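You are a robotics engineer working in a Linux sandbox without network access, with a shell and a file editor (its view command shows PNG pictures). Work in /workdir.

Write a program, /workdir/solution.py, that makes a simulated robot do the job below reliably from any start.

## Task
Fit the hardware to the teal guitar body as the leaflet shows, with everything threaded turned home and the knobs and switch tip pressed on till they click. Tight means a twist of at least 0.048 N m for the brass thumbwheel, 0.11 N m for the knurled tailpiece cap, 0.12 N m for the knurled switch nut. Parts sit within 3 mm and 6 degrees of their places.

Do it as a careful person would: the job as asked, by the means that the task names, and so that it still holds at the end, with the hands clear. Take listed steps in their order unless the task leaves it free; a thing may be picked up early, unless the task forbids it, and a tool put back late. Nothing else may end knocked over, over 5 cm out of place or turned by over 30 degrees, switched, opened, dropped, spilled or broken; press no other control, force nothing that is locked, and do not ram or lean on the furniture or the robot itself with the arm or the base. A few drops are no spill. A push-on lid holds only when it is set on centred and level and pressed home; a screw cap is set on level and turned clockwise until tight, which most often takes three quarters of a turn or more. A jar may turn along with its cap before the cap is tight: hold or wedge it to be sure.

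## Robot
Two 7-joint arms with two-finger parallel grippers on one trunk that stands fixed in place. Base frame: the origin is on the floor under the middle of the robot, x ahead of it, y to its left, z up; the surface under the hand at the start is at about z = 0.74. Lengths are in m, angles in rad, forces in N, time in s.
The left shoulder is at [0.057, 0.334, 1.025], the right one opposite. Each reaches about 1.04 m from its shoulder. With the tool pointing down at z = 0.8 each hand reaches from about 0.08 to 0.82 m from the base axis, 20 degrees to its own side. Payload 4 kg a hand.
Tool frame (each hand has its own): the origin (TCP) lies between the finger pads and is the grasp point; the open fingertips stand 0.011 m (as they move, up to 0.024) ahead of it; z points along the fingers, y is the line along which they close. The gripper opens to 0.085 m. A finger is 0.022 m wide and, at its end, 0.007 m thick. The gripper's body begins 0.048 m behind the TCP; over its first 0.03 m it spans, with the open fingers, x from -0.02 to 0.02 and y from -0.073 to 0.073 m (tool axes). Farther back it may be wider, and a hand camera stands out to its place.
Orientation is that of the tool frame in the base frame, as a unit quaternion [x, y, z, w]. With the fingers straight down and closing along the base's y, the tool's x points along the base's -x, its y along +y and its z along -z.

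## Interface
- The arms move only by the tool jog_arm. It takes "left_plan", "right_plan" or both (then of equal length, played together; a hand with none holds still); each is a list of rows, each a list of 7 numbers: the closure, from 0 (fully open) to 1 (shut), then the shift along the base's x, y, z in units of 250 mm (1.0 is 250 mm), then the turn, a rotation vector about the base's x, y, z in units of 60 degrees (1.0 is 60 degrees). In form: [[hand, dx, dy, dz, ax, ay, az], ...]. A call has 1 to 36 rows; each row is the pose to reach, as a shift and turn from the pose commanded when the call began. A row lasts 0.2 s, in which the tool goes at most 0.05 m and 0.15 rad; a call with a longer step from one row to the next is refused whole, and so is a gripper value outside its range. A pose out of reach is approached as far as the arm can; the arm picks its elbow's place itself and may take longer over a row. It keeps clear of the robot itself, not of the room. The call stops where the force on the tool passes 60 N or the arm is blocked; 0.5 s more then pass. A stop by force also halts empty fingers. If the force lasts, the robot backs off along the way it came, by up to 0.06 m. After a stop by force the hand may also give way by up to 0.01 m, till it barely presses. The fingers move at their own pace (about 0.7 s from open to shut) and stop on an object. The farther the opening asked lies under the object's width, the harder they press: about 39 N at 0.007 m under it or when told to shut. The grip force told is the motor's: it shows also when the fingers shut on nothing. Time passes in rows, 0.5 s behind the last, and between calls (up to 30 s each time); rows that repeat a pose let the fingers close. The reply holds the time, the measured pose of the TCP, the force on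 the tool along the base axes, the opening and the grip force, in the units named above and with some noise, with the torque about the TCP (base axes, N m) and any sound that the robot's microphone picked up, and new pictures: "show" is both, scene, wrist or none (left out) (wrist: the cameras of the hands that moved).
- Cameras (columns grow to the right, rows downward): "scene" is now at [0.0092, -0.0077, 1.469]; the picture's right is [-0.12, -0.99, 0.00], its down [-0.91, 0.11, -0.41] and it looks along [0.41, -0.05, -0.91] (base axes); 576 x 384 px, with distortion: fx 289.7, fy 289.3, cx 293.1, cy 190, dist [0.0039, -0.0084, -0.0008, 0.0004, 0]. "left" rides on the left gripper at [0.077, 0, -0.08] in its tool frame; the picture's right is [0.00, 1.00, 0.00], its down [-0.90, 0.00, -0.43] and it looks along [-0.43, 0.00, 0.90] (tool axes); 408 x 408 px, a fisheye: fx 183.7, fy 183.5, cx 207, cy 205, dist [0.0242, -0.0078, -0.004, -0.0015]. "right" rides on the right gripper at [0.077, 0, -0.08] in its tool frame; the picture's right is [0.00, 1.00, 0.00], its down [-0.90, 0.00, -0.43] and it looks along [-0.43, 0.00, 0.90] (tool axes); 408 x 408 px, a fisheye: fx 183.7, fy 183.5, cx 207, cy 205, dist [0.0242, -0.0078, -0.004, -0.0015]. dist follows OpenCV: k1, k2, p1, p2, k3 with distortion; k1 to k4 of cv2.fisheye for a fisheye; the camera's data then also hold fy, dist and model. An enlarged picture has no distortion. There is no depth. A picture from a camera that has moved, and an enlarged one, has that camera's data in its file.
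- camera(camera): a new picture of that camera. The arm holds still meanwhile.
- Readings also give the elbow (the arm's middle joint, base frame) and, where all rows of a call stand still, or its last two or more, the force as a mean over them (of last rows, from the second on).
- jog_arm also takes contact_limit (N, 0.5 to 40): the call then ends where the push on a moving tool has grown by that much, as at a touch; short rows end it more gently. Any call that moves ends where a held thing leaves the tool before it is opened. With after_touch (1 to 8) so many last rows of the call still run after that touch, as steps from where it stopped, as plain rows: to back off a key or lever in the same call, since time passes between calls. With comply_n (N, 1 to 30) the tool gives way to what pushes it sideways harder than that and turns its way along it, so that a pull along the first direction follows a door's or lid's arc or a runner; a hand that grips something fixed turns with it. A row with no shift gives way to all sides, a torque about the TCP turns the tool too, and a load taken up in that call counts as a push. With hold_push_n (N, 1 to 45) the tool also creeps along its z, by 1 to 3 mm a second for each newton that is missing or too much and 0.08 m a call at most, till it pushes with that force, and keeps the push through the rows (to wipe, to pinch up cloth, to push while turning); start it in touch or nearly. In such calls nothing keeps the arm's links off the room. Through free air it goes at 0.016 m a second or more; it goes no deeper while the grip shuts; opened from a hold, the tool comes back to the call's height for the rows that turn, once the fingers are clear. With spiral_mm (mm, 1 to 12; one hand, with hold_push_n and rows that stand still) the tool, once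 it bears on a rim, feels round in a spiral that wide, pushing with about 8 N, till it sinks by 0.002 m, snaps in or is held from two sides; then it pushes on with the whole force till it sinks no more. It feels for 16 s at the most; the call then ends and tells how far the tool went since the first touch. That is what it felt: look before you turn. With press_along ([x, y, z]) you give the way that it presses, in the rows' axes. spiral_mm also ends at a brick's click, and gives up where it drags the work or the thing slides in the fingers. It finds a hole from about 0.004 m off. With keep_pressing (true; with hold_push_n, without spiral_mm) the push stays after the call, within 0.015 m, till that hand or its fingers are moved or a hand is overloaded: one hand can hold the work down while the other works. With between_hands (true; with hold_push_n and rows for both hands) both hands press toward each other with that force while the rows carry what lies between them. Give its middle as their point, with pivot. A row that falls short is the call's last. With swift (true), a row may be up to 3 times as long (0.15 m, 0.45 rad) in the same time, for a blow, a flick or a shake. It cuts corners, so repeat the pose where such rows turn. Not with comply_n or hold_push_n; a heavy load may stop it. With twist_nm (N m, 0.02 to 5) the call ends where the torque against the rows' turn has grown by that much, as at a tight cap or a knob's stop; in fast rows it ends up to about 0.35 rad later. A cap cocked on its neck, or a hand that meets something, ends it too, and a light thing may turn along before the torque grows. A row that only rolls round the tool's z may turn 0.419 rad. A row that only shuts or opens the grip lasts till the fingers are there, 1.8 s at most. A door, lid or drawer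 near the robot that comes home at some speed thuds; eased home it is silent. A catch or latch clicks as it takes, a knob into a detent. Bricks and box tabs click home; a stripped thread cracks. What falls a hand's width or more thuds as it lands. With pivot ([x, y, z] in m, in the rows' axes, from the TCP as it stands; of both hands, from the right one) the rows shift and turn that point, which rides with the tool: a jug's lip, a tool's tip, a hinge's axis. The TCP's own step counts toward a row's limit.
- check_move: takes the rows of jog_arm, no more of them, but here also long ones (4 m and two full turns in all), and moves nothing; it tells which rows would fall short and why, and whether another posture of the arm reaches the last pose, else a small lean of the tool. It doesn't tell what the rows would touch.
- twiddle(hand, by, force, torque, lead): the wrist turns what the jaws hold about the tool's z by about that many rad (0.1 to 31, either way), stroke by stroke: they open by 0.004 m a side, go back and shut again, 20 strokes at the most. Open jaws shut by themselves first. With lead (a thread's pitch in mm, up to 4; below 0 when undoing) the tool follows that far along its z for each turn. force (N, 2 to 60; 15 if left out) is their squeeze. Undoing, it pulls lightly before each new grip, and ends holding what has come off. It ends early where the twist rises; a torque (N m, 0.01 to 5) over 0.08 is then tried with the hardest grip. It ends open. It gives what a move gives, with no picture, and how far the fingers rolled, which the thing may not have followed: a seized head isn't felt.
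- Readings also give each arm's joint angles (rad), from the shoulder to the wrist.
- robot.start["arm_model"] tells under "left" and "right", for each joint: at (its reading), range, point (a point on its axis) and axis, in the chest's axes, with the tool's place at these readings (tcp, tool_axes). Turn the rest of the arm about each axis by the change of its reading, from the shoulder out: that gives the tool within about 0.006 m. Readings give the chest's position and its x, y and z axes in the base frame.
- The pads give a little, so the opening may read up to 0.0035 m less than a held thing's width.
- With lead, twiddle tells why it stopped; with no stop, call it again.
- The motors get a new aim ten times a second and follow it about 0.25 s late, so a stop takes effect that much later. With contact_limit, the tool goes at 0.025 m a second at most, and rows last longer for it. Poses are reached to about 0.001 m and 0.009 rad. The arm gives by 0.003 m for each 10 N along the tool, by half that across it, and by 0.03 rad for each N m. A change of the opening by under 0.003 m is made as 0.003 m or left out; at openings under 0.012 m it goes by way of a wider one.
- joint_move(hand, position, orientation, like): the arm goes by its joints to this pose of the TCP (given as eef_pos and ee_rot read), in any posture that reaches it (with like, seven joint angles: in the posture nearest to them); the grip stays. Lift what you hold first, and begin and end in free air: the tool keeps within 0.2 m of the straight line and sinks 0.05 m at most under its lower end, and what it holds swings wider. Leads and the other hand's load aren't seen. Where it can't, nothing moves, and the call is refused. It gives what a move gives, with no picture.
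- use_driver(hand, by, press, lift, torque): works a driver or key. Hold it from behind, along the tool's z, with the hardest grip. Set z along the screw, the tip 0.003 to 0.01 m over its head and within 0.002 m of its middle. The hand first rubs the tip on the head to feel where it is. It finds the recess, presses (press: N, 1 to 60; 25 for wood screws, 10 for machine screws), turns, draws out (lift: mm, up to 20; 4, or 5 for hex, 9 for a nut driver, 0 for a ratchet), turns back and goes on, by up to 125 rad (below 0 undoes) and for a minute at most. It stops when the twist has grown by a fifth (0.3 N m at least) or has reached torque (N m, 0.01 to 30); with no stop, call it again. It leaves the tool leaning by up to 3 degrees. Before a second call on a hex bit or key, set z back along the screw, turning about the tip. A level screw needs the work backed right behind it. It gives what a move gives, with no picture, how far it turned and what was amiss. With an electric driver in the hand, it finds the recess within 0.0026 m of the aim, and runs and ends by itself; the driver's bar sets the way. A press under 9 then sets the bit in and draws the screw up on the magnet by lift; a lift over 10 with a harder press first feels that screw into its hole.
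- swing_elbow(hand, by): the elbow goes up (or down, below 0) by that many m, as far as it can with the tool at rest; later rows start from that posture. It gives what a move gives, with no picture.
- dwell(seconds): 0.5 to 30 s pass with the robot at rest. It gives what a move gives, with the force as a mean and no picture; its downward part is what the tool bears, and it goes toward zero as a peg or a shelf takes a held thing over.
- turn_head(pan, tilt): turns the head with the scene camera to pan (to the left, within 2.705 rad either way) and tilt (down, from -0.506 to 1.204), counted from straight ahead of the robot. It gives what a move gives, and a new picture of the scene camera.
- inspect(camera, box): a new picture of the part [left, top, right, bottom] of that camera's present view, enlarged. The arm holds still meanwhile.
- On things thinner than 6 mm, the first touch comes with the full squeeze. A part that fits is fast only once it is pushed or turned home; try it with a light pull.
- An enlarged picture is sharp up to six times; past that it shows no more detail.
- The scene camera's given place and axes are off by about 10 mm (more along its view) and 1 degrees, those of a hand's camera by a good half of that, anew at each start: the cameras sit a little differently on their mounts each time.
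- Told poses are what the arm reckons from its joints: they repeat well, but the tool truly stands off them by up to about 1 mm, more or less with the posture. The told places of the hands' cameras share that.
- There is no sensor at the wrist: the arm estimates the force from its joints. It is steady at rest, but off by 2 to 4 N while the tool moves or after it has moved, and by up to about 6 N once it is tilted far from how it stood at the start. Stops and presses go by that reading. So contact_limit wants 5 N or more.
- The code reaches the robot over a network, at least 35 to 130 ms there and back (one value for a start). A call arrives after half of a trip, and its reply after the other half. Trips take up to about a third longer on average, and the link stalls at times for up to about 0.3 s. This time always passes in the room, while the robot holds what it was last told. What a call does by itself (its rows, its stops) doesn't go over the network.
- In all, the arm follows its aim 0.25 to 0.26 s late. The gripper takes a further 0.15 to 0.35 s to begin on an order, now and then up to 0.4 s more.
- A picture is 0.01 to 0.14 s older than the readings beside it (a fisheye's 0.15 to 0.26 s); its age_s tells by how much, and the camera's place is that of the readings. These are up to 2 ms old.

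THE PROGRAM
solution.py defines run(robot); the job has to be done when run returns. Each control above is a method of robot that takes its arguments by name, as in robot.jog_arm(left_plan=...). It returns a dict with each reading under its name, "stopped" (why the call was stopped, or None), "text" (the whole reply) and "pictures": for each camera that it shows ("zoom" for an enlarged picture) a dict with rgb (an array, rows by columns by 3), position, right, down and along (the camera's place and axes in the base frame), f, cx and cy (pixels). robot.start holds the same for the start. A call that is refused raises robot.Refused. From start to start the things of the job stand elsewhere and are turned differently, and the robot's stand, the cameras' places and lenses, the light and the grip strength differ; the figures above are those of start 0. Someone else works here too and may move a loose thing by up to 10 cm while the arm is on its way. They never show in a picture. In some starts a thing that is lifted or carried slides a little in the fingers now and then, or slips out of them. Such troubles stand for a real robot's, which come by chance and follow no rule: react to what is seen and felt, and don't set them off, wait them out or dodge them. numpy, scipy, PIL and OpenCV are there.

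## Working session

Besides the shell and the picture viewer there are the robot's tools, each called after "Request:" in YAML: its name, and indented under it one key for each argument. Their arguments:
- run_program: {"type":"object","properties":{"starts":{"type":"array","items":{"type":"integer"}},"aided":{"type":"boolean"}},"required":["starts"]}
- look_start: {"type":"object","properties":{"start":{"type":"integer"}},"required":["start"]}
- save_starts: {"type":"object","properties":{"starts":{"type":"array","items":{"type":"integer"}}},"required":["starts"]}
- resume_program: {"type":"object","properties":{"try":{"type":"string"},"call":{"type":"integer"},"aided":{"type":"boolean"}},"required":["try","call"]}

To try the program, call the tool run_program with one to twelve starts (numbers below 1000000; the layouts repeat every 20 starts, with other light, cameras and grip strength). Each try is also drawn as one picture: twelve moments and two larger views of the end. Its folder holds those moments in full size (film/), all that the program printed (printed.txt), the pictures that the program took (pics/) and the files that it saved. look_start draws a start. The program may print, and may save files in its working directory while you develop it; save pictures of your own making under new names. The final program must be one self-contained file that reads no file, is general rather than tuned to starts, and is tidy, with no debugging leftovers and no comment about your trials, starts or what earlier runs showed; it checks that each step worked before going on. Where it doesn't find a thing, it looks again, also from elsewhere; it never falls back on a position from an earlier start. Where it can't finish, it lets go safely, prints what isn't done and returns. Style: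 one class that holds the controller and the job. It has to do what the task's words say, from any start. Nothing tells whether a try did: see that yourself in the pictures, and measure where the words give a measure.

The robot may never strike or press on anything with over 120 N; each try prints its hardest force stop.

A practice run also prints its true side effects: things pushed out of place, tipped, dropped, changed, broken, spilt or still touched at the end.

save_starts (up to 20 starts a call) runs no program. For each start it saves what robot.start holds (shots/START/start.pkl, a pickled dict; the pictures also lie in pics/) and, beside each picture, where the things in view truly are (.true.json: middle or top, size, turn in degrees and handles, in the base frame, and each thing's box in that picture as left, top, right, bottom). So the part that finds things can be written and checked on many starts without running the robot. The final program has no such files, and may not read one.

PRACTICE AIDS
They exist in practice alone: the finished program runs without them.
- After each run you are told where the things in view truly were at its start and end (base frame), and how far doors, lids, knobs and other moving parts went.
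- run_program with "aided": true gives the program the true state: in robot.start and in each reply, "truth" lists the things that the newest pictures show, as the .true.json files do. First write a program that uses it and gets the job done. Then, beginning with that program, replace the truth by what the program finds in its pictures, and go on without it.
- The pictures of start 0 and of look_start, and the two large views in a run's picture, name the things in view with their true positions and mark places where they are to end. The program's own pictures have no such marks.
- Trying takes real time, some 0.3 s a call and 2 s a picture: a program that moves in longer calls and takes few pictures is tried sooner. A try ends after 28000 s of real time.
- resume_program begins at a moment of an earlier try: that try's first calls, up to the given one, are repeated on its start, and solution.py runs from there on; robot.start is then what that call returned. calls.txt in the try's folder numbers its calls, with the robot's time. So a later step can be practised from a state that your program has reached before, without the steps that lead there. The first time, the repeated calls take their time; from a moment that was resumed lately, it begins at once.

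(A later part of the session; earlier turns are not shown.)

Request:
run_program:
  starts: [67,68,69,70,71,72,73,74,75,76,77,78]

```text
start 67: the program ran to its end; ended at 1696 s after 878 calls; force stops 0; side effects: none; picture: runs/036_start67/film.png
truly, at the start (base frame, m): teal guitar body middle [0.565, -0.015, 0.774], turned -90.0 degrees; grey foam pad middle [0.505, -0.308, 0.754], turned 0.0 degrees; silver neck pickup middle [0.59, -0.308, 0.762], turned 0.0 degrees; cream pickup ring middle [0.721, -0.29, 0.752], turned -55.0 degrees; grey foam pad middle [0.505, -0.462, 0.754], turned -159.0 degrees; black bridge pickup middle [0.602, -0.51, 0.754], turned -17.0 degrees; cream pickup ring middle [0.678, -0.415, 0.752], turned 0.0 degrees; saddle bridge middle [0.63, 0.426, 0.754], turned 11.0 degrees; tailpiece bar middle [0.753, 0.362, 0.749], turned 156.0 degrees; round jack plate middle [0.75, 0.237, 0.752], turned 144.0 degrees; cream switch washer middle [0.435, -0.29, 0.756], turned 180.0 degrees; brass thumbwheel middle [0.53, 0.405, 0.757], turned -180.0 degrees; knurled tailpiece cap middle [0.487, 0.289, 0.755], turned -125.0 degrees; brass thumbwheel middle [0.53, 0.355, 0.757], turned -180.0 degrees; black volume knob middle [0.439, 0.357, 0.756], turned -24.0 degrees; black volume knob middle [0.45, 0.304, 0.756], turned -180.0 degrees
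truly, at the end (base frame, m): teal guitar body middle [0.562, -0.026, 0.774], turned -91.0 degrees; silver neck pickup middle [0.562, -0.082, 0.784], turned -91.0 degrees; cream pickup ring middle [0.562, -0.082, 0.788], turned -91.0 degrees; black bridge pickup middle [0.562, 0.004, 0.784], turned -91.0 degrees; cream pickup ring middle [0.563, 0.004, 0.788], turned -91.0 degrees; saddle bridge middle [0.562, 0.057, 0.798], turned 90.0 degrees; tailpiece bar middle [0.563, 0.105, 0.794], turned 90.0 degrees; round jack plate middle [0.492, 0.149, 0.777], turned 50.0 degrees; cream switch washer middle [0.469, -0.085, 0.785], turned -23.0 degrees; brass thumbwheel middle [0.6, 0.056, 0.79], turned 149.0 degrees; knurled tailpiece cap middle [0.604, 0.104, 0.808], turned -160.0 degrees; brass thumbwheel middle [0.526, 0.056, 0.79], turned 151.0 degrees; knurled tailpiece cap middle [0.522, 0.105, 0.808], turned 85.0 degrees; black volume knob middle [0.458, 0.014, 0.795], turned -69.0 degrees; black volume knob middle [0.472, -0.033, 0.795], turned 134.0 degrees; orange tone knob middle [0.445, 0.061, 0.795], turned -91.0 degrees
Setback: the foam pad has moved.
Setback: the foam pad isn't where it was expected.
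Setback: there was no room for the fingers at the tailpiece cap.
Setback: the tailpiece cap lies the other way round.
All parts are fitted.

start 68: the program ran to its end; ended at 1557 s after 864 calls; force stops 0; side effects: none; picture: runs/036_start68/film.png
truly, at the start (base frame, m): teal guitar body middle [0.575, -0.013, 0.774], turned -92.0 degrees; grey foam pad middle [0.506, -0.292, 0.754], turned -103.0 degrees; silver neck pickup middle [0.59, -0.308, 0.762], turned 0.0 degrees; cream pickup ring middle [0.688, -0.301, 0.752], turned -143.0 degrees; grey foam pad middle [0.474, -0.437, 0.754], turned -173.0 degrees; black bridge pickup middle [0.547, -0.51, 0.754], turned -19.0 degrees; cream pickup ring middle [0.7, -0.436, 0.752], turned -45.0 degrees; saddle bridge middle [0.605, 0.36, 0.754], turned 0.0 degrees; tailpiece bar middle [0.74, 0.419, 0.75], turned 174.0 degrees; round jack plate middle [0.624, 0.278, 0.761], turned 5.0 degrees; cream switch washer middle [0.435, -0.29, 0.756], turned 180.0 degrees; brass thumbwheel middle [0.53, 0.405, 0.757], turned 180.0 degrees; knurled tailpiece cap middle [0.506, 0.289, 0.755], turned 44.0 degrees; brass thumbwheel middle [0.53, 0.355, 0.757], turned 180.0 degrees; knurled tailpiece cap middle [0.579, 0.282, 0.755], turned -154.0 degrees; black volume knob middle [0.485, 0.439, 0.753], turned -19.0 degrees
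truly, at the end (base frame, m): teal guitar body middle [0.575, -0.013, 0.774], turned -92.0 degrees; grey foam pad middle [0.576, 0.017, 0.764], turned -92.0 degrees; silver neck pickup middle [0.574, -0.069, 0.784], turned -92.0 degrees; cream pickup ring middle [0.577, 0.017, 0.788], turned -92.0 degrees; grey foam pad middle [0.574, -0.069, 0.764], turned 88.0 degrees; black bridge pickup middle [0.576, 0.017, 0.784], turned -92.0 degrees; cream pickup ring middle [0.574, -0.069, 0.788], turned -92.0 degrees; saddle bridge middle [0.577, 0.068, 0.798], turned 88.0 degrees; tailpiece bar middle [0.578, 0.117, 0.794], turned -92.0 degrees; round jack plate middle [0.508, 0.163, 0.777], turned 3.0 degrees; cream switch washer middle [0.482, -0.071, 0.785], turned -169.0 degrees; brass thumbwheel middle [0.614, 0.068, 0.79], turned 49.0 degrees; knurled tailpiece cap middle [0.537, 0.118, 0.808], turned 18.0 degrees; brass thumbwheel middle [0.54, 0.07, 0.79], turned 149.0 degrees; knurled tailpiece cap middle [0.619, 0.115, 0.808], turned -173.0 degrees; black volume knob middle [0.484, -0.019, 0.795], turned 26.0 degrees
Setback: the foam pad has moved.
Setback: the foam pad isn't where it was expected.
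Setback: the thumbwheel slipped out of the fingers.
Setback: the thumbwheel isn't in its place.
All parts are fitted.

start 69: the program ran to its end; ended at 1450 s after 783 calls; force stops 0; side effects: none; picture: runs/036_start69/film.png
truly, at the start (base frame, m): teal guitar body middle [0.509, 0.129, 0.774], turned -89.0 degrees; grey foam pad middle [0.456, -0.147, 0.754], turned -67.0 degrees; silver neck pickup middle [0.54, -0.158, 0.762], turned 0.0 degrees; cream pickup ring middle [0.628, -0.155, 0.752], turned 0.0 degrees; grey foam pad middle [0.461, -0.323, 0.751], turned -65.0 degrees; black bridge pickup middle [0.55, -0.295, 0.762], turned 148.0 degrees; cream pickup ring middle [0.653, -0.294, 0.752], turned 36.0 degrees; saddle bridge middle [0.555, 0.51, 0.754], turned 0.0 degrees; tailpiece bar middle [0.663, 0.533, 0.755], turned 146.0 degrees; round jack plate middle [0.739, 0.437, 0.753], turned -177.0 degrees; cream switch washer middle [0.385, -0.14, 0.756], turned 180.0 degrees; brass thumbwheel middle [0.48, 0.555, 0.757], turned 180.0 degrees; knurled tailpiece cap middle [0.536, 0.444, 0.755], turned -105.0 degrees; brass thumbwheel middle [0.48, 0.505, 0.757], turned 180.0 degrees; knurled tailpiece cap middle [0.38, 0.369, 0.748], turned 172.0 degrees; black volume knob middle [0.588, 0.53, 0.756], turned 177.0 degrees
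truly, at the end (base frame, m): teal guitar body middle [0.509, 0.131, 0.774], turned -89.0 degrees; grey foam pad middle [0.51, 0.161, 0.764], turned -88.0 degrees; silver neck pickup middle [0.511, 0.075, 0.784], turned -89.0 degrees; cream pickup ring middle [0.51, 0.161, 0.788], turned -89.0 degrees; grey foam pad middle [0.513, 0.074, 0.764], turned -89.0 degrees; black bridge pickup middle [0.51, 0.161, 0.784], turned 91.0 degrees; cream pickup ring middle [0.511, 0.075, 0.788], turned 91.0 degrees; saddle bridge middle [0.508, 0.212, 0.798], turned -89.0 degrees; tailpiece bar middle [0.506, 0.261, 0.794], turned 90.0 degrees; round jack plate middle [0.434, 0.303, 0.777], turned 154.0 degrees; cream switch washer middle [0.418, 0.069, 0.785], turned -121.0 degrees; brass thumbwheel middle [0.545, 0.214, 0.79], turned 137.0 degrees; knurled tailpiece cap middle [0.548, 0.262, 0.808], turned -148.0 degrees; brass thumbwheel middle [0.471, 0.212, 0.79], turned 152.0 degrees; black volume knob middle [0.405, 0.168, 0.795], turned 135.0 degrees; black volume knob middle [0.42, 0.121, 0.795], turned 87.0 degrees
All parts are fitted.

start 70: the program ran to its end; ended at 1502 s after 791 calls; force stops 0; side effects: none; picture: runs/036_start70/film.png
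truly, at the start (base frame, m): teal guitar body middle [0.459, 0.083, 0.774], turned -87.0 degrees; grey foam pad middle [0.405, -0.208, 0.754], turned 0.0 degrees; silver neck pickup middle [0.49, -0.208, 0.762], turned 0.0 degrees; cream pickup ring middle [0.578, -0.205, 0.752], turned 0.0 degrees; grey foam pad middle [0.326, -0.311, 0.754], turned -76.0 degrees; black bridge pickup middle [0.488, -0.37, 0.761], turned 27.0 degrees; cream pickup ring middle [0.588, -0.362, 0.751], turned 81.0 degrees; saddle bridge middle [0.531, 0.453, 0.754], turned 3.0 degrees; tailpiece bar middle [0.621, 0.399, 0.755], turned -49.0 degrees; round jack plate middle [0.54, 0.365, 0.761], turned 180.0 degrees; cream switch washer middle [0.335, -0.19, 0.756], turned 180.0 degrees; brass thumbwheel middle [0.43, 0.505, 0.757], turned 180.0 degrees; knurled tailpiece cap middle [0.477, 0.417, 0.755], turned -17.0 degrees; brass thumbwheel middle [0.43, 0.455, 0.757], turned 180.0 degrees; knurled tailpiece cap middle [0.479, 0.337, 0.755], turned -90.0 degrees; black volume knob middle [0.331, 0.456, 0.756], turned -110.0 degrees
truly, at the end (base frame, m): teal guitar body middle [0.459, 0.086, 0.774], turned -87.0 degrees; grey foam pad middle [0.459, 0.116, 0.764], turned -83.0 degrees; silver neck pickup middle [0.463, 0.03, 0.784], turned -87.0 degrees; cream pickup ring middle [0.458, 0.116, 0.788], turned -87.0 degrees; grey foam pad middle [0.463, 0.03, 0.764], turned -86.0 degrees; black bridge pickup middle [0.458, 0.116, 0.784], turned 93.0 degrees; cream pickup ring middle [0.463, 0.03, 0.788], turned 93.0 degrees; saddle bridge middle [0.454, 0.167, 0.798], turned 93.0 degrees; tailpiece bar middle [0.451, 0.216, 0.794], turned -87.0 degrees; round jack plate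 middle [0.376, 0.256, 0.777], turned 169.0 degrees; cream switch washer middle [0.37, 0.021, 0.785], turned -65.0 degrees; brass thumbwheel middle [0.491, 0.17, 0.79], turned 141.0 degrees; knurled tailpiece cap middle [0.411, 0.214, 0.808], turned -73.0 degrees; brass thumbwheel middle [0.417, 0.166, 0.79], turned 139.0 degrees; knurled tailpiece cap middle [0.492, 0.218, 0.808], turned -71.0 degrees; black volume knob middle [0.369, 0.073, 0.795], turned 179.0 degrees
Setback: the left arm fell 42 mm short.
All parts are fitted.

start 71: the program ran to its end; ended at 1466 s after 778 calls; force stops 0; side effects: none; picture: runs/036_start71/film.png
truly, at the start (base frame, m): teal guitar body middle [0.597, 0.083, 0.774], turned -93.0 degrees; grey foam pad middle [0.555, -0.208, 0.754], turned 0.0 degrees; silver neck pickup middle [0.619, -0.208, 0.762], turned -28.0 degrees; cream pickup ring middle [0.728, -0.205, 0.752], turned 0.0 degrees; grey foam pad middle [0.555, -0.312, 0.754], turned 0.0 degrees; black bridge pickup middle [0.613, -0.371, 0.76], turned 165.0 degrees; cream pickup ring middle [0.771, -0.32, 0.752], turned 75.0 degrees; saddle bridge middle [0.65, 0.447, 0.754], turned -90.0 degrees; tailpiece bar middle [0.741, 0.539, 0.754], turned 149.0 degrees; round jack plate middle [0.727, 0.348, 0.761], turned 128.0 degrees; cream switch washer middle [0.485, -0.19, 0.756], turned 180.0 degrees; brass thumbwheel middle [0.58, 0.505, 0.757], turned 180.0 degrees; knurled tailpiece cap middle [0.623, 0.352, 0.755], turned -155.0 degrees; brass thumbwheel middle [0.58, 0.455, 0.757], turned 180.0 degrees; knurled tailpiece cap middle [0.533, 0.423, 0.755], turned -87.0 degrees; black volume knob middle [0.624, 0.52, 0.756],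 turned -41.0 degrees
truly, at the end (base frame, m): teal guitar body middle [0.597, 0.083, 0.774], turned -93.0 degrees; grey foam pad middle [0.594, 0.027, 0.764], turned -94.0 degrees; silver neck pickup middle [0.594, 0.028, 0.784], turned -93.0 degrees; cream pickup ring middle [0.599, 0.114, 0.788], turned -93.0 degrees; grey foam pad middle [0.6, 0.114, 0.764], turned -96.0 degrees; black bridge pickup middle [0.599, 0.114, 0.784], turned 86.0 degrees; cream pickup ring middle [0.593, 0.028, 0.788], turned 87.0 degrees; saddle bridge middle [0.602, 0.166, 0.798], turned -93.0 degrees; tailpiece bar middle [0.604, 0.213, 0.794], turned 86.0 degrees; round jack plate middle [0.535, 0.261, 0.777], turned 112.0 degrees; cream switch washer middle [0.501, 0.029, 0.785], turned -153.0 degrees; brass thumbwheel middle [0.565, 0.167, 0.79], turned 147.0 degrees; knurled tailpiece cap middle [0.645, 0.211, 0.808], turned 172.0 degrees; brass thumbwheel middle [0.638, 0.163, 0.79], turned 149.0 degrees; knurled tailpiece cap middle [0.563, 0.216, 0.808], turned -140.0 degrees; black volume knob middle [0.507, 0.081, 0.795], turned -73.0 degrees
All parts are fitted.

start 72: the program ran to its end; ended at 1595 s after 853 calls; force stops 0; side effects: none; picture: runs/036_start72/film.png
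truly, at the start (base frame, m): teal guitar body middle [0.583, 0.037, 0.774], turned -92.0 degrees; grey foam pad middle [0.545, -0.267, 0.754], turned 23.0 degrees; silver neck pickup middle [0.64, -0.258, 0.762], turned 0.0 degrees; cream pickup ring middle [0.79, -0.271, 0.75], turned -73.0 degrees; grey foam pad middle [0.521, -0.356, 0.754], turned 72.0 degrees; black bridge pickup middle [0.603, -0.456, 0.754], turned -68.0 degrees; cream pickup ring middle [0.779, -0.373, 0.751], turned 142.0 degrees; saddle bridge middle [0.655, 0.41, 0.754], turned 0.0 degrees; tailpiece bar middle [0.735, 0.455, 0.755], turned 153.0 degrees; round jack plate middle [0.846, 0.329, 0.753], turned -176.0 degrees; cream switch washer middle [0.485, -0.24, 0.756], turned 180.0 degrees; brass thumbwheel middle [0.58, 0.455, 0.757], turned 180.0 degrees; knurled tailpiece cap middle [0.606, 0.355, 0.755], turned -112.0 degrees; brass thumbwheel middle [0.58, 0.405, 0.757], turned 180.0 degrees; knurled tailpiece cap middle [0.615, 0.288, 0.755], turned 66.0 degrees; black volume knob middle [0.5, 0.458, 0.756], turned 180.0 degrees
truly, at the end (base frame, m): teal guitar body middle [0.583, 0.038, 0.774], turned -92.0 degrees; grey foam pad middle [0.582, -0.017, 0.764], turned -90.0 degrees; silver neck pickup middle [0.581, -0.018, 0.784], turned -92.0 degrees; cream pickup ring middle [0.585, 0.069, 0.788], turned -92.0 degrees; grey foam pad middle [0.586, 0.068, 0.764], turned 88.0 degrees; black bridge pickup middle [0.584, 0.069, 0.784], turned -92.0 degrees; cream pickup ring middle [0.581, -0.018, 0.788], turned 88.0 degrees; saddle bridge middle [0.586, 0.121, 0.798], turned 88.0 degrees; tailpiece bar middle [0.587, 0.169, 0.794], turned -92.0 degrees; round jack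 plate middle [0.517, 0.216, 0.777], turned 120.0 degrees; cream switch washer middle [0.488, -0.018, 0.785], turned 144.0 degrees; brass thumbwheel middle [0.549, 0.122, 0.79], turned 133.0 degrees; knurled tailpiece cap middle [0.629, 0.167, 0.808], turned -143.0 degrees; brass thumbwheel middle [0.623, 0.119, 0.79], turned 148.0 degrees; knurled tailpiece cap middle [0.547, 0.17, 0.808], turned 78.0 degrees; black volume knob middle [0.493, 0.034, 0.795], turned 133.0 degrees
Setback: the tailpiece slipped out of the fingers.
Setback: the tailpiece slipped out of the fingers.
All parts are fitted.

start 73: the program ran to its end; ended at 1614 s after 877 calls; force stops 0; side effects: none; picture: runs/036_start73/film.png
truly, at the start (base frame, m): teal guitar body middle [0.57, 0.077, 0.774], turned -89.0 degrees; grey foam pad middle [0.505, -0.208, 0.754], turned 0.0 degrees; silver neck pickup middle [0.59, -0.208, 0.762], turned 0.0 degrees; cream pickup ring middle [0.739, -0.244, 0.75], turned -17.0 degrees; grey foam pad middle [0.496, -0.324, 0.754], turned 144.0 degrees; black bridge pickup middle [0.533, -0.41, 0.754], turned -120.0 degrees; cream pickup ring middle [0.731, -0.351, 0.75], turned -119.0 degrees; saddle bridge middle [0.622, 0.529, 0.754], turned -32.0 degrees; tailpiece bar middle [0.675, 0.46, 0.755], turned 0.0 degrees; round jack plate middle [0.667, 0.358, 0.761], turned -37.0 degrees; cream switch washer middle [0.435, -0.19, 0.756], turned 180.0 degrees; brass thumbwheel middle [0.53, 0.505, 0.757], turned -180.0 degrees; knurled tailpiece cap middle [0.588, 0.335, 0.755], turned 16.0 degrees; brass thumbwheel middle [0.53, 0.455, 0.757], turned 180.0 degrees; knurled tailpiece cap middle [0.498, 0.362, 0.755],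 turned 47.0 degrees; black volume knob middle [0.572, 0.451, 0.756], turned -178.0 degrees
truly, at the end (base frame, m): teal guitar body middle [0.57, 0.078, 0.774], turned -89.0 degrees; grey foam pad middle [0.569, 0.109, 0.764], turned -89.0 degrees; silver neck pickup middle [0.571, 0.023, 0.784], turned -89.0 degrees; cream pickup ring middle [0.572, 0.022, 0.788], turned -89.0 degrees; grey foam pad middle [0.572, 0.022, 0.764], turned 91.0 degrees; black bridge pickup middle [0.569, 0.108, 0.784], turned -89.0 degrees; cream pickup ring middle [0.569, 0.108, 0.788], turned 91.0 degrees; saddle bridge middle [0.569, 0.159, 0.798], turned -89.0 degrees; tailpiece bar middle [0.568, 0.208, 0.794], turned 91.0 degrees; round jack plate middle [0.496, 0.251, 0.777], turned -51.0 degrees; cream switch washer middle [0.479, 0.016, 0.785], turned -163.0 degrees; brass thumbwheel middle [0.606, 0.16, 0.79], turned 153.0 degrees; knurled tailpiece cap middle [0.609, 0.208, 0.808], turned -11.0 degrees; brass thumbwheel middle [0.532, 0.159, 0.79], turned 138.0 degrees; black volume knob middle [0.48, 0.068, 0.795], turned 171.0 degrees; black volume knob middle [0.465, 0.115, 0.795], turned 135.0 degrees
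Setback: the black knob has moved.
Setback: the black knob slipped out of the fingers.
Setback: the black knob isn't where it was expected.
Setback: the black knob slipped out of the fingers.
All parts are fitted.

start 74: the program ran to its end; ended at 1538 s after 841 calls; force stops 0; side effects: none; picture: runs/036_start74/film.png
truly, at the start (base frame, m): teal guitar body middle [0.461, -0.008, 0.774], turned -90.0 degrees; grey foam pad middle [0.422, -0.288, 0.754], turned 142.0 degrees; silver neck pickup middle [0.49, -0.308, 0.762], turned 0.0 degrees; cream pickup ring middle [0.57, -0.295, 0.752], turned 33.0 degrees; grey foam pad middle [0.607, -0.469, 0.752], turned 169.0 degrees; black bridge pickup middle [0.448, -0.507, 0.754], turned -43.0 degrees; cream pickup ring middle [0.627, -0.39, 0.751], turned -91.0 degrees; saddle bridge middle [0.461, 0.409, 0.754], turned 178.0 degrees; tailpiece bar middle [0.629, 0.331, 0.754], turned -113.0 degrees; round jack plate middle [0.656, 0.25, 0.753], turned -41.0 degrees; cream switch washer middle [0.335, -0.29, 0.756], turned 180.0 degrees; brass thumbwheel middle [0.43, 0.405, 0.757], turned -180.0 degrees; knurled tailpiece cap middle [0.369, 0.277, 0.755], turned 79.0 degrees; brass thumbwheel middle [0.43, 0.355, 0.757], turned -180.0 degrees; knurled tailpiece cap middle [0.4, 0.252, 0.755], turned 5.0 degrees; black volume knob middle [0.526, 0.417, 0.756], turned 63.0 degrees
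truly, at the end (base frame, m): teal guitar body middle [0.46, -0.008, 0.774], turned -90.0 degrees; grey foam pad middle [0.462, 0.022, 0.764], turned 94.0 degrees; silver neck pickup middle [0.461, -0.063, 0.784], turned -90.0 degrees; cream pickup ring middle [0.461, 0.022, 0.788], turned 90.0 degrees; grey foam pad middle [0.462, -0.063, 0.764], turned 91.0 degrees; black bridge pickup middle [0.46, 0.023, 0.784], turned -90.0 degrees; cream pickup ring middle [0.461, -0.063, 0.788], turned -89.0 degrees; saddle bridge middle [0.46, 0.074, 0.798], turned -90.0 degrees; tailpiece bar middle [0.46, 0.123, 0.794], turned -89.0 degrees; round jack plate middle [0.388, 0.165, 0.777], turned -72.0 degrees; cream switch washer middle [0.369, -0.067, 0.785], turned -93.0 degrees; brass thumbwheel middle [0.423, 0.074, 0.79], turned 121.0 degrees; knurled tailpiece cap middle [0.419, 0.122, 0.808], turned 44.0 degrees; brass thumbwheel middle [0.497, 0.074, 0.79], turned 136.0 degrees; knurled tailpiece cap middle [0.501, 0.122, 0.808], turned -29.0 degrees; black volume knob middle [0.356, 0.031, 0.795], turned 3.0 degrees
Setback: the black pickup has moved.
Setback: the black pickup isn't where it was expected.
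Setback: the tailpiece slipped out of the fingers.
All parts are fitted.

start 75: the program ran to its end; ended at 1665 s after 863 calls; force stops 0; side effects: none; picture: runs/036_start75/film.png
truly, at the start (base frame, m): teal guitar body middle [0.451, 0.091, 0.774], turned -91.0 degrees; grey foam pad middle [0.437, -0.164, 0.754], turned 88.0 degrees; silver neck pickup middle [0.478, -0.221, 0.762], turned 82.0 degrees; cream pickup ring middle [0.578, -0.205, 0.752], turned 0.0 degrees; grey foam pad middle [0.405, -0.312, 0.754], turned 0.0 degrees; black bridge pickup middle [0.491, -0.289, 0.762], turned -105.0 degrees; cream pickup ring middle [0.605, -0.326, 0.752], turned 45.0 degrees; saddle bridge middle [0.53, 0.434, 0.754], turned -164.0 degrees; tailpiece bar middle [0.61, 0.515, 0.755], turned 149.0 degrees; round jack plate middle [0.677, 0.386, 0.753], turned -178.0 degrees; cream switch washer middle [0.335, -0.19, 0.756], turned 180.0 degrees; brass thumbwheel middle [0.43, 0.505, 0.757], turned 180.0 degrees; knurled tailpiece cap middle [0.385, 0.391, 0.755], turned -85.0 degrees; brass thumbwheel middle [0.43, 0.455, 0.757], turned 180.0 degrees; knurled tailpiece cap middle [0.512, 0.356, 0.755], turned -71.0 degrees; black volume knob middle [0.479, 0.537, 0.754], turned 20.0 degrees
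truly, at the end (base frame, m): teal guitar body middle [0.45, 0.094, 0.774], turned -92.0 degrees; grey foam pad middle [0.451, 0.124, 0.764], turned 88.0 degrees; silver neck pickup middle [0.448, 0.038, 0.784], turned 88.0 degrees; cream pickup ring middle [0.452, 0.124, 0.788], turned -92.0 degrees; grey foam pad middle [0.449, 0.037, 0.764], turned -93.0 degrees; black bridge pickup middle [0.452, 0.124, 0.784], turned -92.0 degrees; cream pickup ring middle [0.449, 0.038, 0.788], turned 88.0 degrees; saddle bridge middle [0.453, 0.176, 0.798], turned -92.0 degrees; tailpiece bar middle [0.455, 0.224, 0.794], turned 88.0 degrees; round jack plate middle [0.384, 0.271, 0.777], turned -109.0 degrees; cream switch washer middle [0.357, 0.037, 0.785], turned -169.0 degrees; brass thumbwheel middle [0.49, 0.175, 0.79], turned -166.0 degrees; knurled tailpiece cap middle [0.496, 0.222, 0.808], turned -134.0 degrees; brass thumbwheel middle [0.416, 0.177, 0.79], turned 134.0 degrees; knurled tailpiece cap middle [0.414, 0.225, 0.808], turned -106.0 degrees; black volume knob middle [0.348, 0.136, 0.795], turned 66.0 degrees
Setback: the foam pad has moved.
Setback: the foam pad isn't where it was expected.
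Setback: the switch nut slipped out of the fingers.
All parts are fitted.

start 76: the program ran to its end; ended at 1827 s after 987 calls; force stops 0; side effects: none; picture: runs/036_start76/film.png
truly, at the start (base frame, m): teal guitar body middle [0.565, 0.135, 0.774], turned -90.0 degrees; grey foam pad middle [0.519, -0.147, 0.754], turned 47.0 degrees; silver neck pickup middle [0.59, -0.158, 0.762], turned 0.0 degrees; cream pickup ring middle [0.678, -0.155, 0.752], turned 0.0 degrees; grey foam pad middle [0.426, -0.276, 0.754], turned -85.0 degrees; black bridge pickup middle [0.58, -0.297, 0.762], turned -2.0 degrees; cream pickup ring middle [0.712, -0.275, 0.752], turned -91.0 degrees; saddle bridge middle [0.628, 0.491, 0.754], turned 175.0 degrees; tailpiece bar middle [0.714, 0.529, 0.755], turned 88.0 degrees; round jack plate middle [0.64, 0.415, 0.761], turned 180.0 degrees; cream switch washer middle [0.435, -0.14, 0.756], turned 180.0 degrees; brass thumbwheel middle [0.53, 0.555, 0.757], turned 180.0 degrees; knurled tailpiece cap middle [0.552, 0.372, 0.748], turned -4.0 degrees; brass thumbwheel middle [0.53, 0.505, 0.757], turned 180.0 degrees; knurled tailpiece cap middle [0.497, 0.439, 0.755], turned -58.0 degrees; black volume knob middle [0.47, 0.575, 0.756], turned 100.0 degrees
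truly, at the end (base frame, m): teal guitar body middle [0.567, 0.123, 0.774], turned -90.0 degrees; silver neck pickup middle [0.568, 0.068, 0.784], turned -90.0 degrees; cream pickup ring middle [0.568, 0.153, 0.788], turned 90.0 degrees; black bridge pickup middle [0.568, 0.153, 0.784], turned 90.0 degrees; cream pickup ring middle [0.567, 0.067, 0.788], turned -90.0 degrees; saddle bridge middle [0.566, 0.205, 0.798], turned 90.0 degrees; tailpiece bar middle [0.566, 0.254, 0.794], turned 90.0 degrees; round jack plate middle [0.495, 0.297, 0.777], turned 180.0 degrees; cream switch washer middle [0.475, 0.063, 0.785], turned -163.0 degrees; knurled tailpiece cap middle [0.525, 0.253, 0.808], turned -101.0 degrees; knurled tailpiece cap middle [0.607, 0.253, 0.808], turned -119.0 degrees; black volume knob middle [0.463, 0.162, 0.795], turned 41.0 degrees; black volume knob middle [0.477, 0.115, 0.795], turned 101.0 degrees; orange tone knob middle [0.448, 0.208, 0.795], turned 83.0 degrees; orange tone knob middle [0.452, 0.256, 0.795], turned 151.0 degrees; knurled switch nut middle [0.475, 0.063, 0.789], turned -159.0 degrees
Setback: the foam pad doesn't sit right.
Setback: the foam pad can't be slid.
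Setback: there was no room for the fingers at the tailpiece cap.
Setback: the tailpiece cap lies the other way round.
Setback: the amber knob has moved.
Setback: the amber knob isn't where it was expected.
Setback: the amber knob slipped out of the fingers.
Setback: the amber knob slipped out of the fingers.
All parts are fitted.

start 77: the program ran to its end; ended at 1498 s after 784 calls; force stops 0; side effects: none; picture: runs/036_start77/film.png
truly, at the start (base frame, m): teal guitar body middle [0.515, 0.035, 0.774], turned -90.0 degrees; grey foam pad middle [0.455, -0.258, 0.754], turned 0.0 degrees; silver neck pickup middle [0.54, -0.258, 0.762], turned 0.0 degrees; cream pickup ring middle [0.628, -0.255, 0.752], turned 0.0 degrees; grey foam pad middle [0.402, -0.391, 0.754], turned -20.0 degrees; black bridge pickup middle [0.49, -0.459, 0.754], turned -92.0 degrees; cream pickup ring middle [0.654, -0.41, 0.751], turned 61.0 degrees; saddle bridge middle [0.536, 0.399, 0.754], turned 24.0 degrees; tailpiece bar middle [0.662, 0.408, 0.755], turned -87.0 degrees; round jack plate middle [0.598, 0.291, 0.761], turned 129.0 degrees; cream switch washer middle [0.385, -0.24, 0.756], turned -180.0 degrees; brass thumbwheel middle [0.48, 0.455, 0.757], turned 180.0 degrees; knurled tailpiece cap middle [0.476, 0.308, 0.755], turned 45.0 degrees; brass thumbwheel middle [0.48, 0.405, 0.757], turned -180.0 degrees; knurled tailpiece cap middle [0.551, 0.321, 0.755], turned -95.0 degrees; black volume knob middle [0.534, 0.468, 0.756], turned -7.0 degrees
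truly, at the end (base frame, m): teal guitar body middle [0.518, 0.038, 0.774], turned -91.0 degrees; grey foam pad middle [0.518, -0.018, 0.764], turned -91.0 degrees; silver neck pickup middle [0.518, -0.018, 0.784], turned -91.0 degrees; cream pickup ring middle [0.52, 0.068, 0.788], turned -91.0 degrees; grey foam pad middle [0.518, 0.067, 0.764], turned -89.0 degrees; black bridge pickup middle [0.519, 0.068, 0.784], turned -91.0 degrees; cream pickup ring middle [0.518, -0.017, 0.788], turned 89.0 degrees; saddle bridge middle [0.52, 0.12, 0.798], turned 90.0 degrees; tailpiece bar middle [0.52, 0.168, 0.794], turned -91.0 degrees; round jack plate middle [0.45, 0.213, 0.777], turned 142.0 degrees; cream switch washer middle [0.426, -0.021, 0.785], turned -153.0 degrees; brass thumbwheel middle [0.483, 0.12, 0.79], turned 135.0 degrees; knurled tailpiece cap middle [0.479, 0.168, 0.808], turned -3.0 degrees; brass thumbwheel middle [0.557, 0.119, 0.79], turned 135.0 degrees; knurled tailpiece cap middle [0.561, 0.167, 0.808], turned -125.0 degrees; black volume knob middle [0.415, 0.078, 0.795], turned -52.0 degrees
Setback: the switch nut didn't come tight.
All parts are fitted.

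start 78: the program ran to its end; ended at 1551 s after 816 calls; force stops 0; side effects: none; picture: runs/036_start78/film.png
truly, at the start (base frame, m): teal guitar body middle [0.441, -0.014, 0.774], turned -88.0 degrees; grey foam pad middle [0.413, -0.324, 0.754], turned 122.0 degrees; silver neck pickup middle [0.49, -0.308, 0.762], turned 0.0 degrees; cream pickup ring middle [0.578, -0.305, 0.752], turned 0.0 degrees; grey foam pad middle [0.392, -0.443, 0.754], turned -64.0 degrees; black bridge pickup middle [0.502, -0.43, 0.762], turned 8.0 degrees; cream pickup ring middle [0.605, -0.467, 0.75], turned 149.0 degrees; saddle bridge middle [0.505, 0.36, 0.754], turned 0.0 degrees; tailpiece bar middle [0.643, 0.403, 0.75], turned -2.0 degrees; round jack plate middle [0.713, 0.26, 0.753], turned 54.0 degrees; cream switch washer middle [0.335, -0.29, 0.756], turned -180.0 degrees; brass thumbwheel middle [0.43, 0.405, 0.757], turned 180.0 degrees; knurled tailpiece cap middle [0.464, 0.311, 0.755], turned -151.0 degrees; brass thumbwheel middle [0.43, 0.355, 0.757], turned 180.0 degrees; knurled tailpiece cap middle [0.383, 0.274, 0.755], turned 80.0 degrees; black volume knob middle [0.367, 0.364, 0.756], turned -85.0 degrees
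truly, at the end (base frame, m): teal guitar body middle [0.441, -0.012, 0.774], turned -88.0 degrees; grey foam pad middle [0.443, -0.068, 0.764], turned 91.0 degrees; silver neck pickup middle [0.444, -0.069, 0.784], turned -88.0 degrees; cream pickup ring middle [0.444, -0.069, 0.788], turned -88.0 degrees; grey foam pad middle [0.44, 0.018, 0.764], turned -88.0 degrees; black bridge pickup middle [0.44, 0.018, 0.784], turned 92.0 degrees; cream pickup ring middle [0.44, 0.019, 0.788], turned 92.0 degrees; saddle bridge middle [0.437, 0.07, 0.798], turned 93.0 degrees; tailpiece bar middle [0.436, 0.118, 0.794], turned -88.0 degrees; round jack plate middle [0.363, 0.159, 0.777], turned 13.0 degrees; cream switch washer middle [0.351, -0.076, 0.785], turned -125.0 degrees; brass thumbwheel middle [0.475, 0.071, 0.79], turned 138.0 degrees; knurled tailpiece cap middle [0.477, 0.119, 0.808], turned 162.0 degrees; brass thumbwheel middle [0.401, 0.068, 0.79], turned 137.0 degrees; knurled tailpiece cap middle [0.395, 0.116, 0.808], turned 24.0 degrees; black volume knob middle [0.335, 0.022, 0.795], turned -127.0 degrees
Setback: the pickup ring has moved.
Setback: the pickup ring isn't where it was expected.
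All parts are fitted.
```

```bash
cd /workdir; cmp solution.py old/final_036.py && echo same; wc solution.py; ls runs | tail -15; ls runs/036_start67
```

```text
same
  2179  15193 119402 solution.py
035_start41
035_start42
035_start43
036_start67
036_start68
036_start69
036_start70
036_start71
036_start72
036_start73
036_start74
036_start75
036_start76
036_start77
036_start78
calls.txt
film
film.png
pics
printed.txt
solution.py
```

View /workdir/runs/036_start67/film.png

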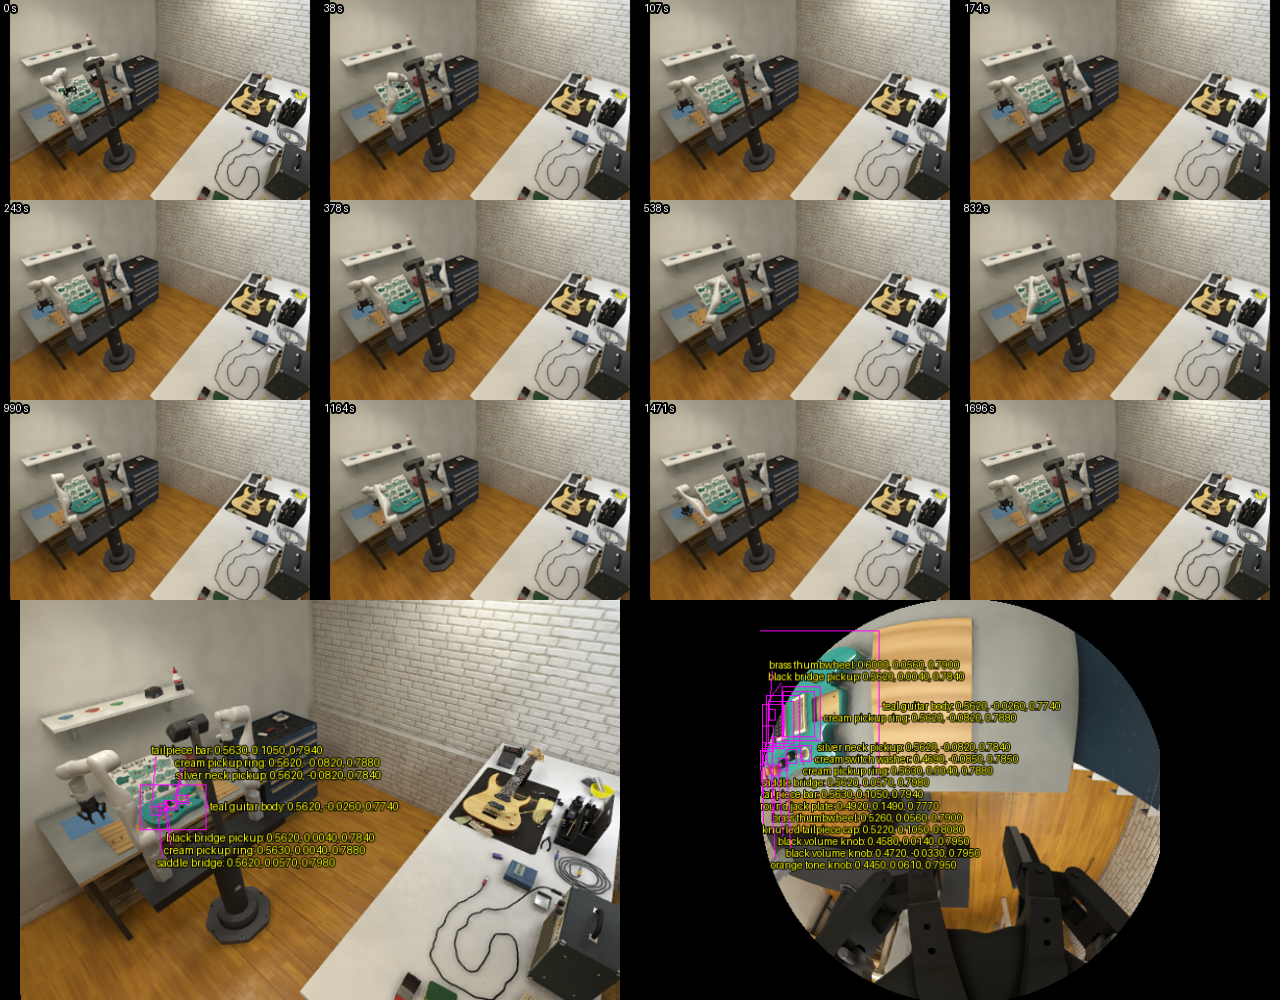

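```bash
cd /workdir; for s in 67 76 77; do echo == $s; ls runs/036_start$s/pics | grep png | tail -8; cat runs/036_start$s/printed.txt | cut -c1-200 | head -60; done
```

```text
== 67
906_zoom.png
910_zoom.png
913_zoom.png
916_zoom.png
919_zoom.png
922_zoom.png
928_zoom.png
937_zoom.png
Setback: the foam pad has moved.
Setback: the foam pad isn't where it was expected.
Setback: there was no room for the fingers at the tailpiece cap.
Setback: the tailpiece cap lies the other way round.
All parts are fitted.
== 76
962_zoom.png
968_zoom.png
983_zoom.png
986_zoom.png
989_zoom.png
992_zoom.png
995_zoom.png
998_zoom.png
Setback: the foam pad doesn't sit right.
Setback: the foam pad can't be slid.
Setback: there was no room for the fingers at the tailpiece cap.
Setback: the tailpiece cap lies the other way round.
Setback: the amber knob has moved.
Setback: the amber knob isn't where it was expected.
Setback: the amber knob slipped out of the fingers.
Setback: the amber knob slipped out of the fingers.
All parts are fitted.
== 77
807_zoom.png
811_zoom.png
814_zoom.png
817_zoom.png
820_zoom.png
823_zoom.png
830_zoom.png
839_zoom.png
Setback: the switch nut didn't come tight.
All parts are fitted.
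```

```bash
cd /workdir; grep -n "def \|^class " solution.py | sed -n 1,200p; ls runs/036_start76/pics | grep -v json | awk -F_ '{print $2}' | sort | uniq -c; ls runs/036_start76/film
```

```text
9:class Record:
10:    def __init__(self, **fields):
19:def pose(p=(0, 0, 0), turn=(0, 0, 0)):
26:def shift(x=0.0, y=0.0, z=0.0):
30:def spin(x=0.0, y=0.0, z=0.0):
34:def inverse(T):
38:def apply(T, points):
42:def turn_of(T):
46:def twist_of(T):
50:def placed(T, p):
56:def between(A, B, share):
60:def heading(v):
64:def wrap(angle, period=2 * math.pi):
68:def norm(v):
72:def leg(hypotenuse, other):
76:def unit(v):
82:def solid(profile, at=(0, 0), core=(0, 0), hollow=False, rims=None, sides=True, knurled=False):
92:def inside(solids, points, margin=0.0):
106:def rim_samples(s, k, step):
125:def side_samples(s, eye, step):
145:def horizon_samples(s, k, eye, step):
155:def knurl_samples(s, eye, step):
162:def all_edges(solids, eye, step):
174:def hidden(solids, points, eye, margin=-0.15):
184:def camera_pose(picture):
192:def project(lens, points):
204:def lens_of(picture):
210:def prepare(rgb):
218:def sample(image, pixels):
224:def in_frame(lens, pixels, border=2):
228:def edge_strength(view, pixels, normals, reach):
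248:def block(a, b, corner, z0, z1, **options):
252:def drum(r, z0, z1, **options):
256:def pin(r, z0, z1, at):
260:def poles(r, z):
264:def kind(name, hand, solids, half, height, tone, wall, span, bite, usual=(0,), fallen=(), rights=30, flips=False, bonus=0.0):
342:def within_outline(points):
350:def beyond_rim(body, point):
366:def tip_reach(width):
371:def gripper_boxes(width):
381:def finger_edges(width):
396:def gripper_skin(width):
406:def seat(kind, at, home, entry, rest=None, tips=None, twist=None):
415:def leaflet_steps():
432:def chained(chain, sought):
439:def behind_boxes(boxes, eye, points):
447:def behind_body(view, points):
457:def sight(view, solids, T, chain=("thing",), step=1.5, others=()):
474:def mark_known(view, things):
482:def image_edges(view, M, points, tangents):
493:def edge_terms(sighting, M, reach):
511:def adjust(sightings, sought, priors, reaches):
543:def borne_out(sightings, sought):
549:def support(sightings, sought):
555:def edge_field(view, angle, tolerance):
572:def best_move(sightings, sought, name, turns, shifts, tolerance):
590:def lattice(x, y, z, step):
604:def chart_of(views, low, high, level):
627:def layer(chart, z):
640:def match(chart, points, tangents, margin):
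650:def best_matches(chart, points, tangents, turns, count, apart, margin=np.array([MARGIN, MARGIN])):
664:def middle_of(kind, T):
668:def outline_of_solids(solids, T):
672:def outline_of(kind, T):
679:def filling_of(kind, T):
685:def tilt_of(T):
689:def resting(kind, tilt, pitch=0):
695:def seen_from_above(kind, T, count=56):
704:def attitudes(kind, effort):
713:def candidates(chart, kind, tilt, pitch, floors, count):
722:def showing(views, kind, T):
734:def fit_part(kind, T, views, spread=FREE, reaches=(3, 2.2, 1.5, 1, 0.7), others=()):
748:def upended(kind, T):
752:def two_faced(kind, T):
757:def other_way_round(kind, T, views):
759:    def evidence(start):
766:def off_colour(kind, T, views, astray=False):
782:def lying_level(kind, T, tilt, floor):
790:def settle(kind, T, views, floors, others=()):
803:def rock(kind, T, fit, views, others=()):
819:def overlap(a, b):
825:def floors_for(kind, floors):
830:def find_parts(chart, views, wanted, floors, possible, effort, least):
864:def find_board(chart, views, table):
873:def fit_ledge(views, ledge, search):
884:def prism(points, berth=0.0):
888:def find_leaflet(view, body, table):
898:def find_rag(views, low, high, table):
925:def told_pose(readings, hand):
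929:def upright(p, yaw=0.0, lean=0.0):
934:def split_yaw(T):
941:def easy_yaw(hand, p):
946:def to_wrist(hand, T):
950:def within_reach(hand, T, spare=0.0):
958:def strain(hand, T):
973:def righted(kind, T, up=UP):
978:def landing(kind, in_hand, width, daring=1.0):
996:def faces_of(kind):
1006:def grasps_of(kind, T):
1034:def touches_of(kind, T, width):
1048:def between_pads(kind, T):
1059:def least_fit(part):
1064:class Setback(Exception):
1068:class GuitarJob:
1071:    def __init__(self, robot):
1089:    def call(self, name, **arguments):
1095:    def act(self, name, **arguments):
1101:    def rest(self, seconds=0.5):
1104:    def tool(self, hand):
1107:    def width(self, hand):
1110:    def jog(self, hand, poses, closures=None, **options):
1121:    def feel(self, hand, goal, step=2.5, tries=3, limit=6.0):
1135:    def path(self, hand, goals, pace):
1155:    def move(self, hand, *goals, pace=1.0):
1171:    def open_to(self, hand, width):
1175:    def grip(self, hand, width):
1179:    def holding(self, hand):
1187:    def prisms(self, skip):
1195:    def headroom(self, clouds, margins, skip=None):
1209:    def bulk(self, hand):
1216:    def raised(self, hand, T, room, margin=8.0):
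1220:    def travel(self, hand, goal):
1231:    def carry(self, hand, goal):
1243:    def lift_elbow(self, hand):
1252:    def back_off(self, hand, distance=25.0):
1258:    def choose(self, hand, options, skip=None, sweep=((0, 0, 0),)):
1274:    def park(self, hand):
1278:    def unwind(self, hand):
1291:    def take_turn(self, hand):
1301:    def camera(self, hand):
1304:    def look(self, hand, points=None, margin=8.0):
1327:    def station(self, hand, eye, yaw=0.0, lean=0.0):
1333:    def views_round(self, hand, points, yaw, margin=8.0):
1341:    def glimpse_body(self, view):
1359:    def find_body(self, hand):
1367:    def find_mount(self, hand):
1377:    def calibrate(self, hand):
1395:        def sightings():
1416:    def move_body(self, T):
1423:    def fitted(self, skip=None):
1426:    def fit_body(self, views, spot, radius, search, others=()):
1431:        def sightings(at):
1452:    def refind_body(self, hand):
1463:    def survey(self, hand, low, high, height=370.0):
1474:    def side_of(self, hand):
1479:    def floors(self, spot=None):
1483:    def possible(self, kind, T):
1497:    def as_it_fell(self, part, T):
1504:    def seek(self, chart, views, parts, floors, effort=0, least=0.38):
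1510:    def take_stock(self, hand):
1523:    def rule_out_known(self, views, part):
1529:    def recognise(self, part, views):
1550:    def search(self, hand, part):
1578:    def plan_grasp(self, hand, part):
1588:    def lose(self, part):
1593:    def locate(self, hand, part, yaw, margin):
1604:    def give_up(self, part, grasp, why):
1609:    def suspect(self, part, T):
1615:    def pick(self, hand, part):
1655:    def fit_held(self, hand, view):
1663:        def sighting(at):
1666:        def fitted(start, spread):
1686:    def let_go(self, hand, gap=4.0, wipe=False):
1696:    def set_down(self, hand):
1730:    def nudge_body(self, hand, spot, way):
1747:    def drag(self, hand, part, steps):
1766:    def ledges(self, spot):
1780:    def nearest_ledge(self, hand, part):
1793:    def overhang(self, hand, part):
1824:    def make_room(self, hand, part):
1848:    def loose(self):
1853:    def place_of(self, seat):
1863:    def laid_on(self, seat):
1867:    def plan_entry(self, hand, seat, in_hand, span, angles=None):
1878:    def sight_seat(self, views, seat, search, carried=()):
1891:    def mouth_of(self, seat):
1896:    def view_seat(self, hand, seat, part):
1911:    def line_up(self, hand, seat, views):
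1929:    def circle(self, hand, radius):
1935:    def push_on(self, hand):
1945:    def insert(self, hand, seat, entry):
1970:    def lay(self, seat, part, angle=0.0):
1975:    def unseat(self, seat, why):
1983:    def screw(self, hand, seat):
2020:    def press(self, hand, seat):
2043:    def misplacement(self, kind, T, place):
2049:    def check(self, hand, seat):
2086:    def recover(self, hand):
2101:    def next_part(self, hand, kind):
2111:    def fit(self, hand, seat):
2129:    def persist(self, hand, step, done, attempts):
2148:    def get_ready(self, hand):
2158:    def work(self):
2168:    def finish(self):
2176:def run(robot):
      5 left.png
      2 right.png
      1 scene.png
    259 zoom.png
00_0s.png
01_49s.png
02_109s.png
03_200s.png
04_279s.png
05_431s.png
06_622s.png
07_916s.png
08_1075s.png
09_1327s.png
10_1553s.png
11_1827s.png
```

```bash
cd /workdir; tail -40 runs/036_start76/calls.txt | cut -c1-220
```

```text
948 1769.5 s jog_arm
949 1770.9 s jog_arm
950 1772.5 s jog_arm
951 1774.3 s jog_arm
952 1776.1 s jog_arm
953 1777.6 s jog_arm
954 1778.7 s dwell
955 1778.8 s inspect
956 1782.0 s jog_arm
957 1786.4 s jog_arm
958 1787.5 s dwell
959 1787.6 s inspect
960 1789.1 s jog_arm
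961 1790.2 s dwell
962 1790.2 s inspect
963 1794.2 s jog_arm
964 1795.3 s dwell
965 1795.4 s inspect
966 1796.9 s jog_arm
967 1798.0 s dwell
968 1798.1 s inspect
969 1801.7 s jog_arm
970 1802.8 s dwell
971 1802.9 s inspect
972 1804.4 s jog_arm
973 1805.8 s jog_arm
974 1806.8 s jog_arm
975 1810.3 s jog_arm
976 1811.4 s dwell
977 1811.5 s inspect
978 1813.1 s jog_arm
979 1814.7 s jog_arm
980 1816.9 s jog_arm
981 1817.7 s jog_arm
982 1818.9 s jog_arm
983 1820.3 s jog_arm
984 1821.5 s jog_arm
985 1822.6 s dwell
986 1822.7 s inspect
987 1826.8 s jog_arm
```

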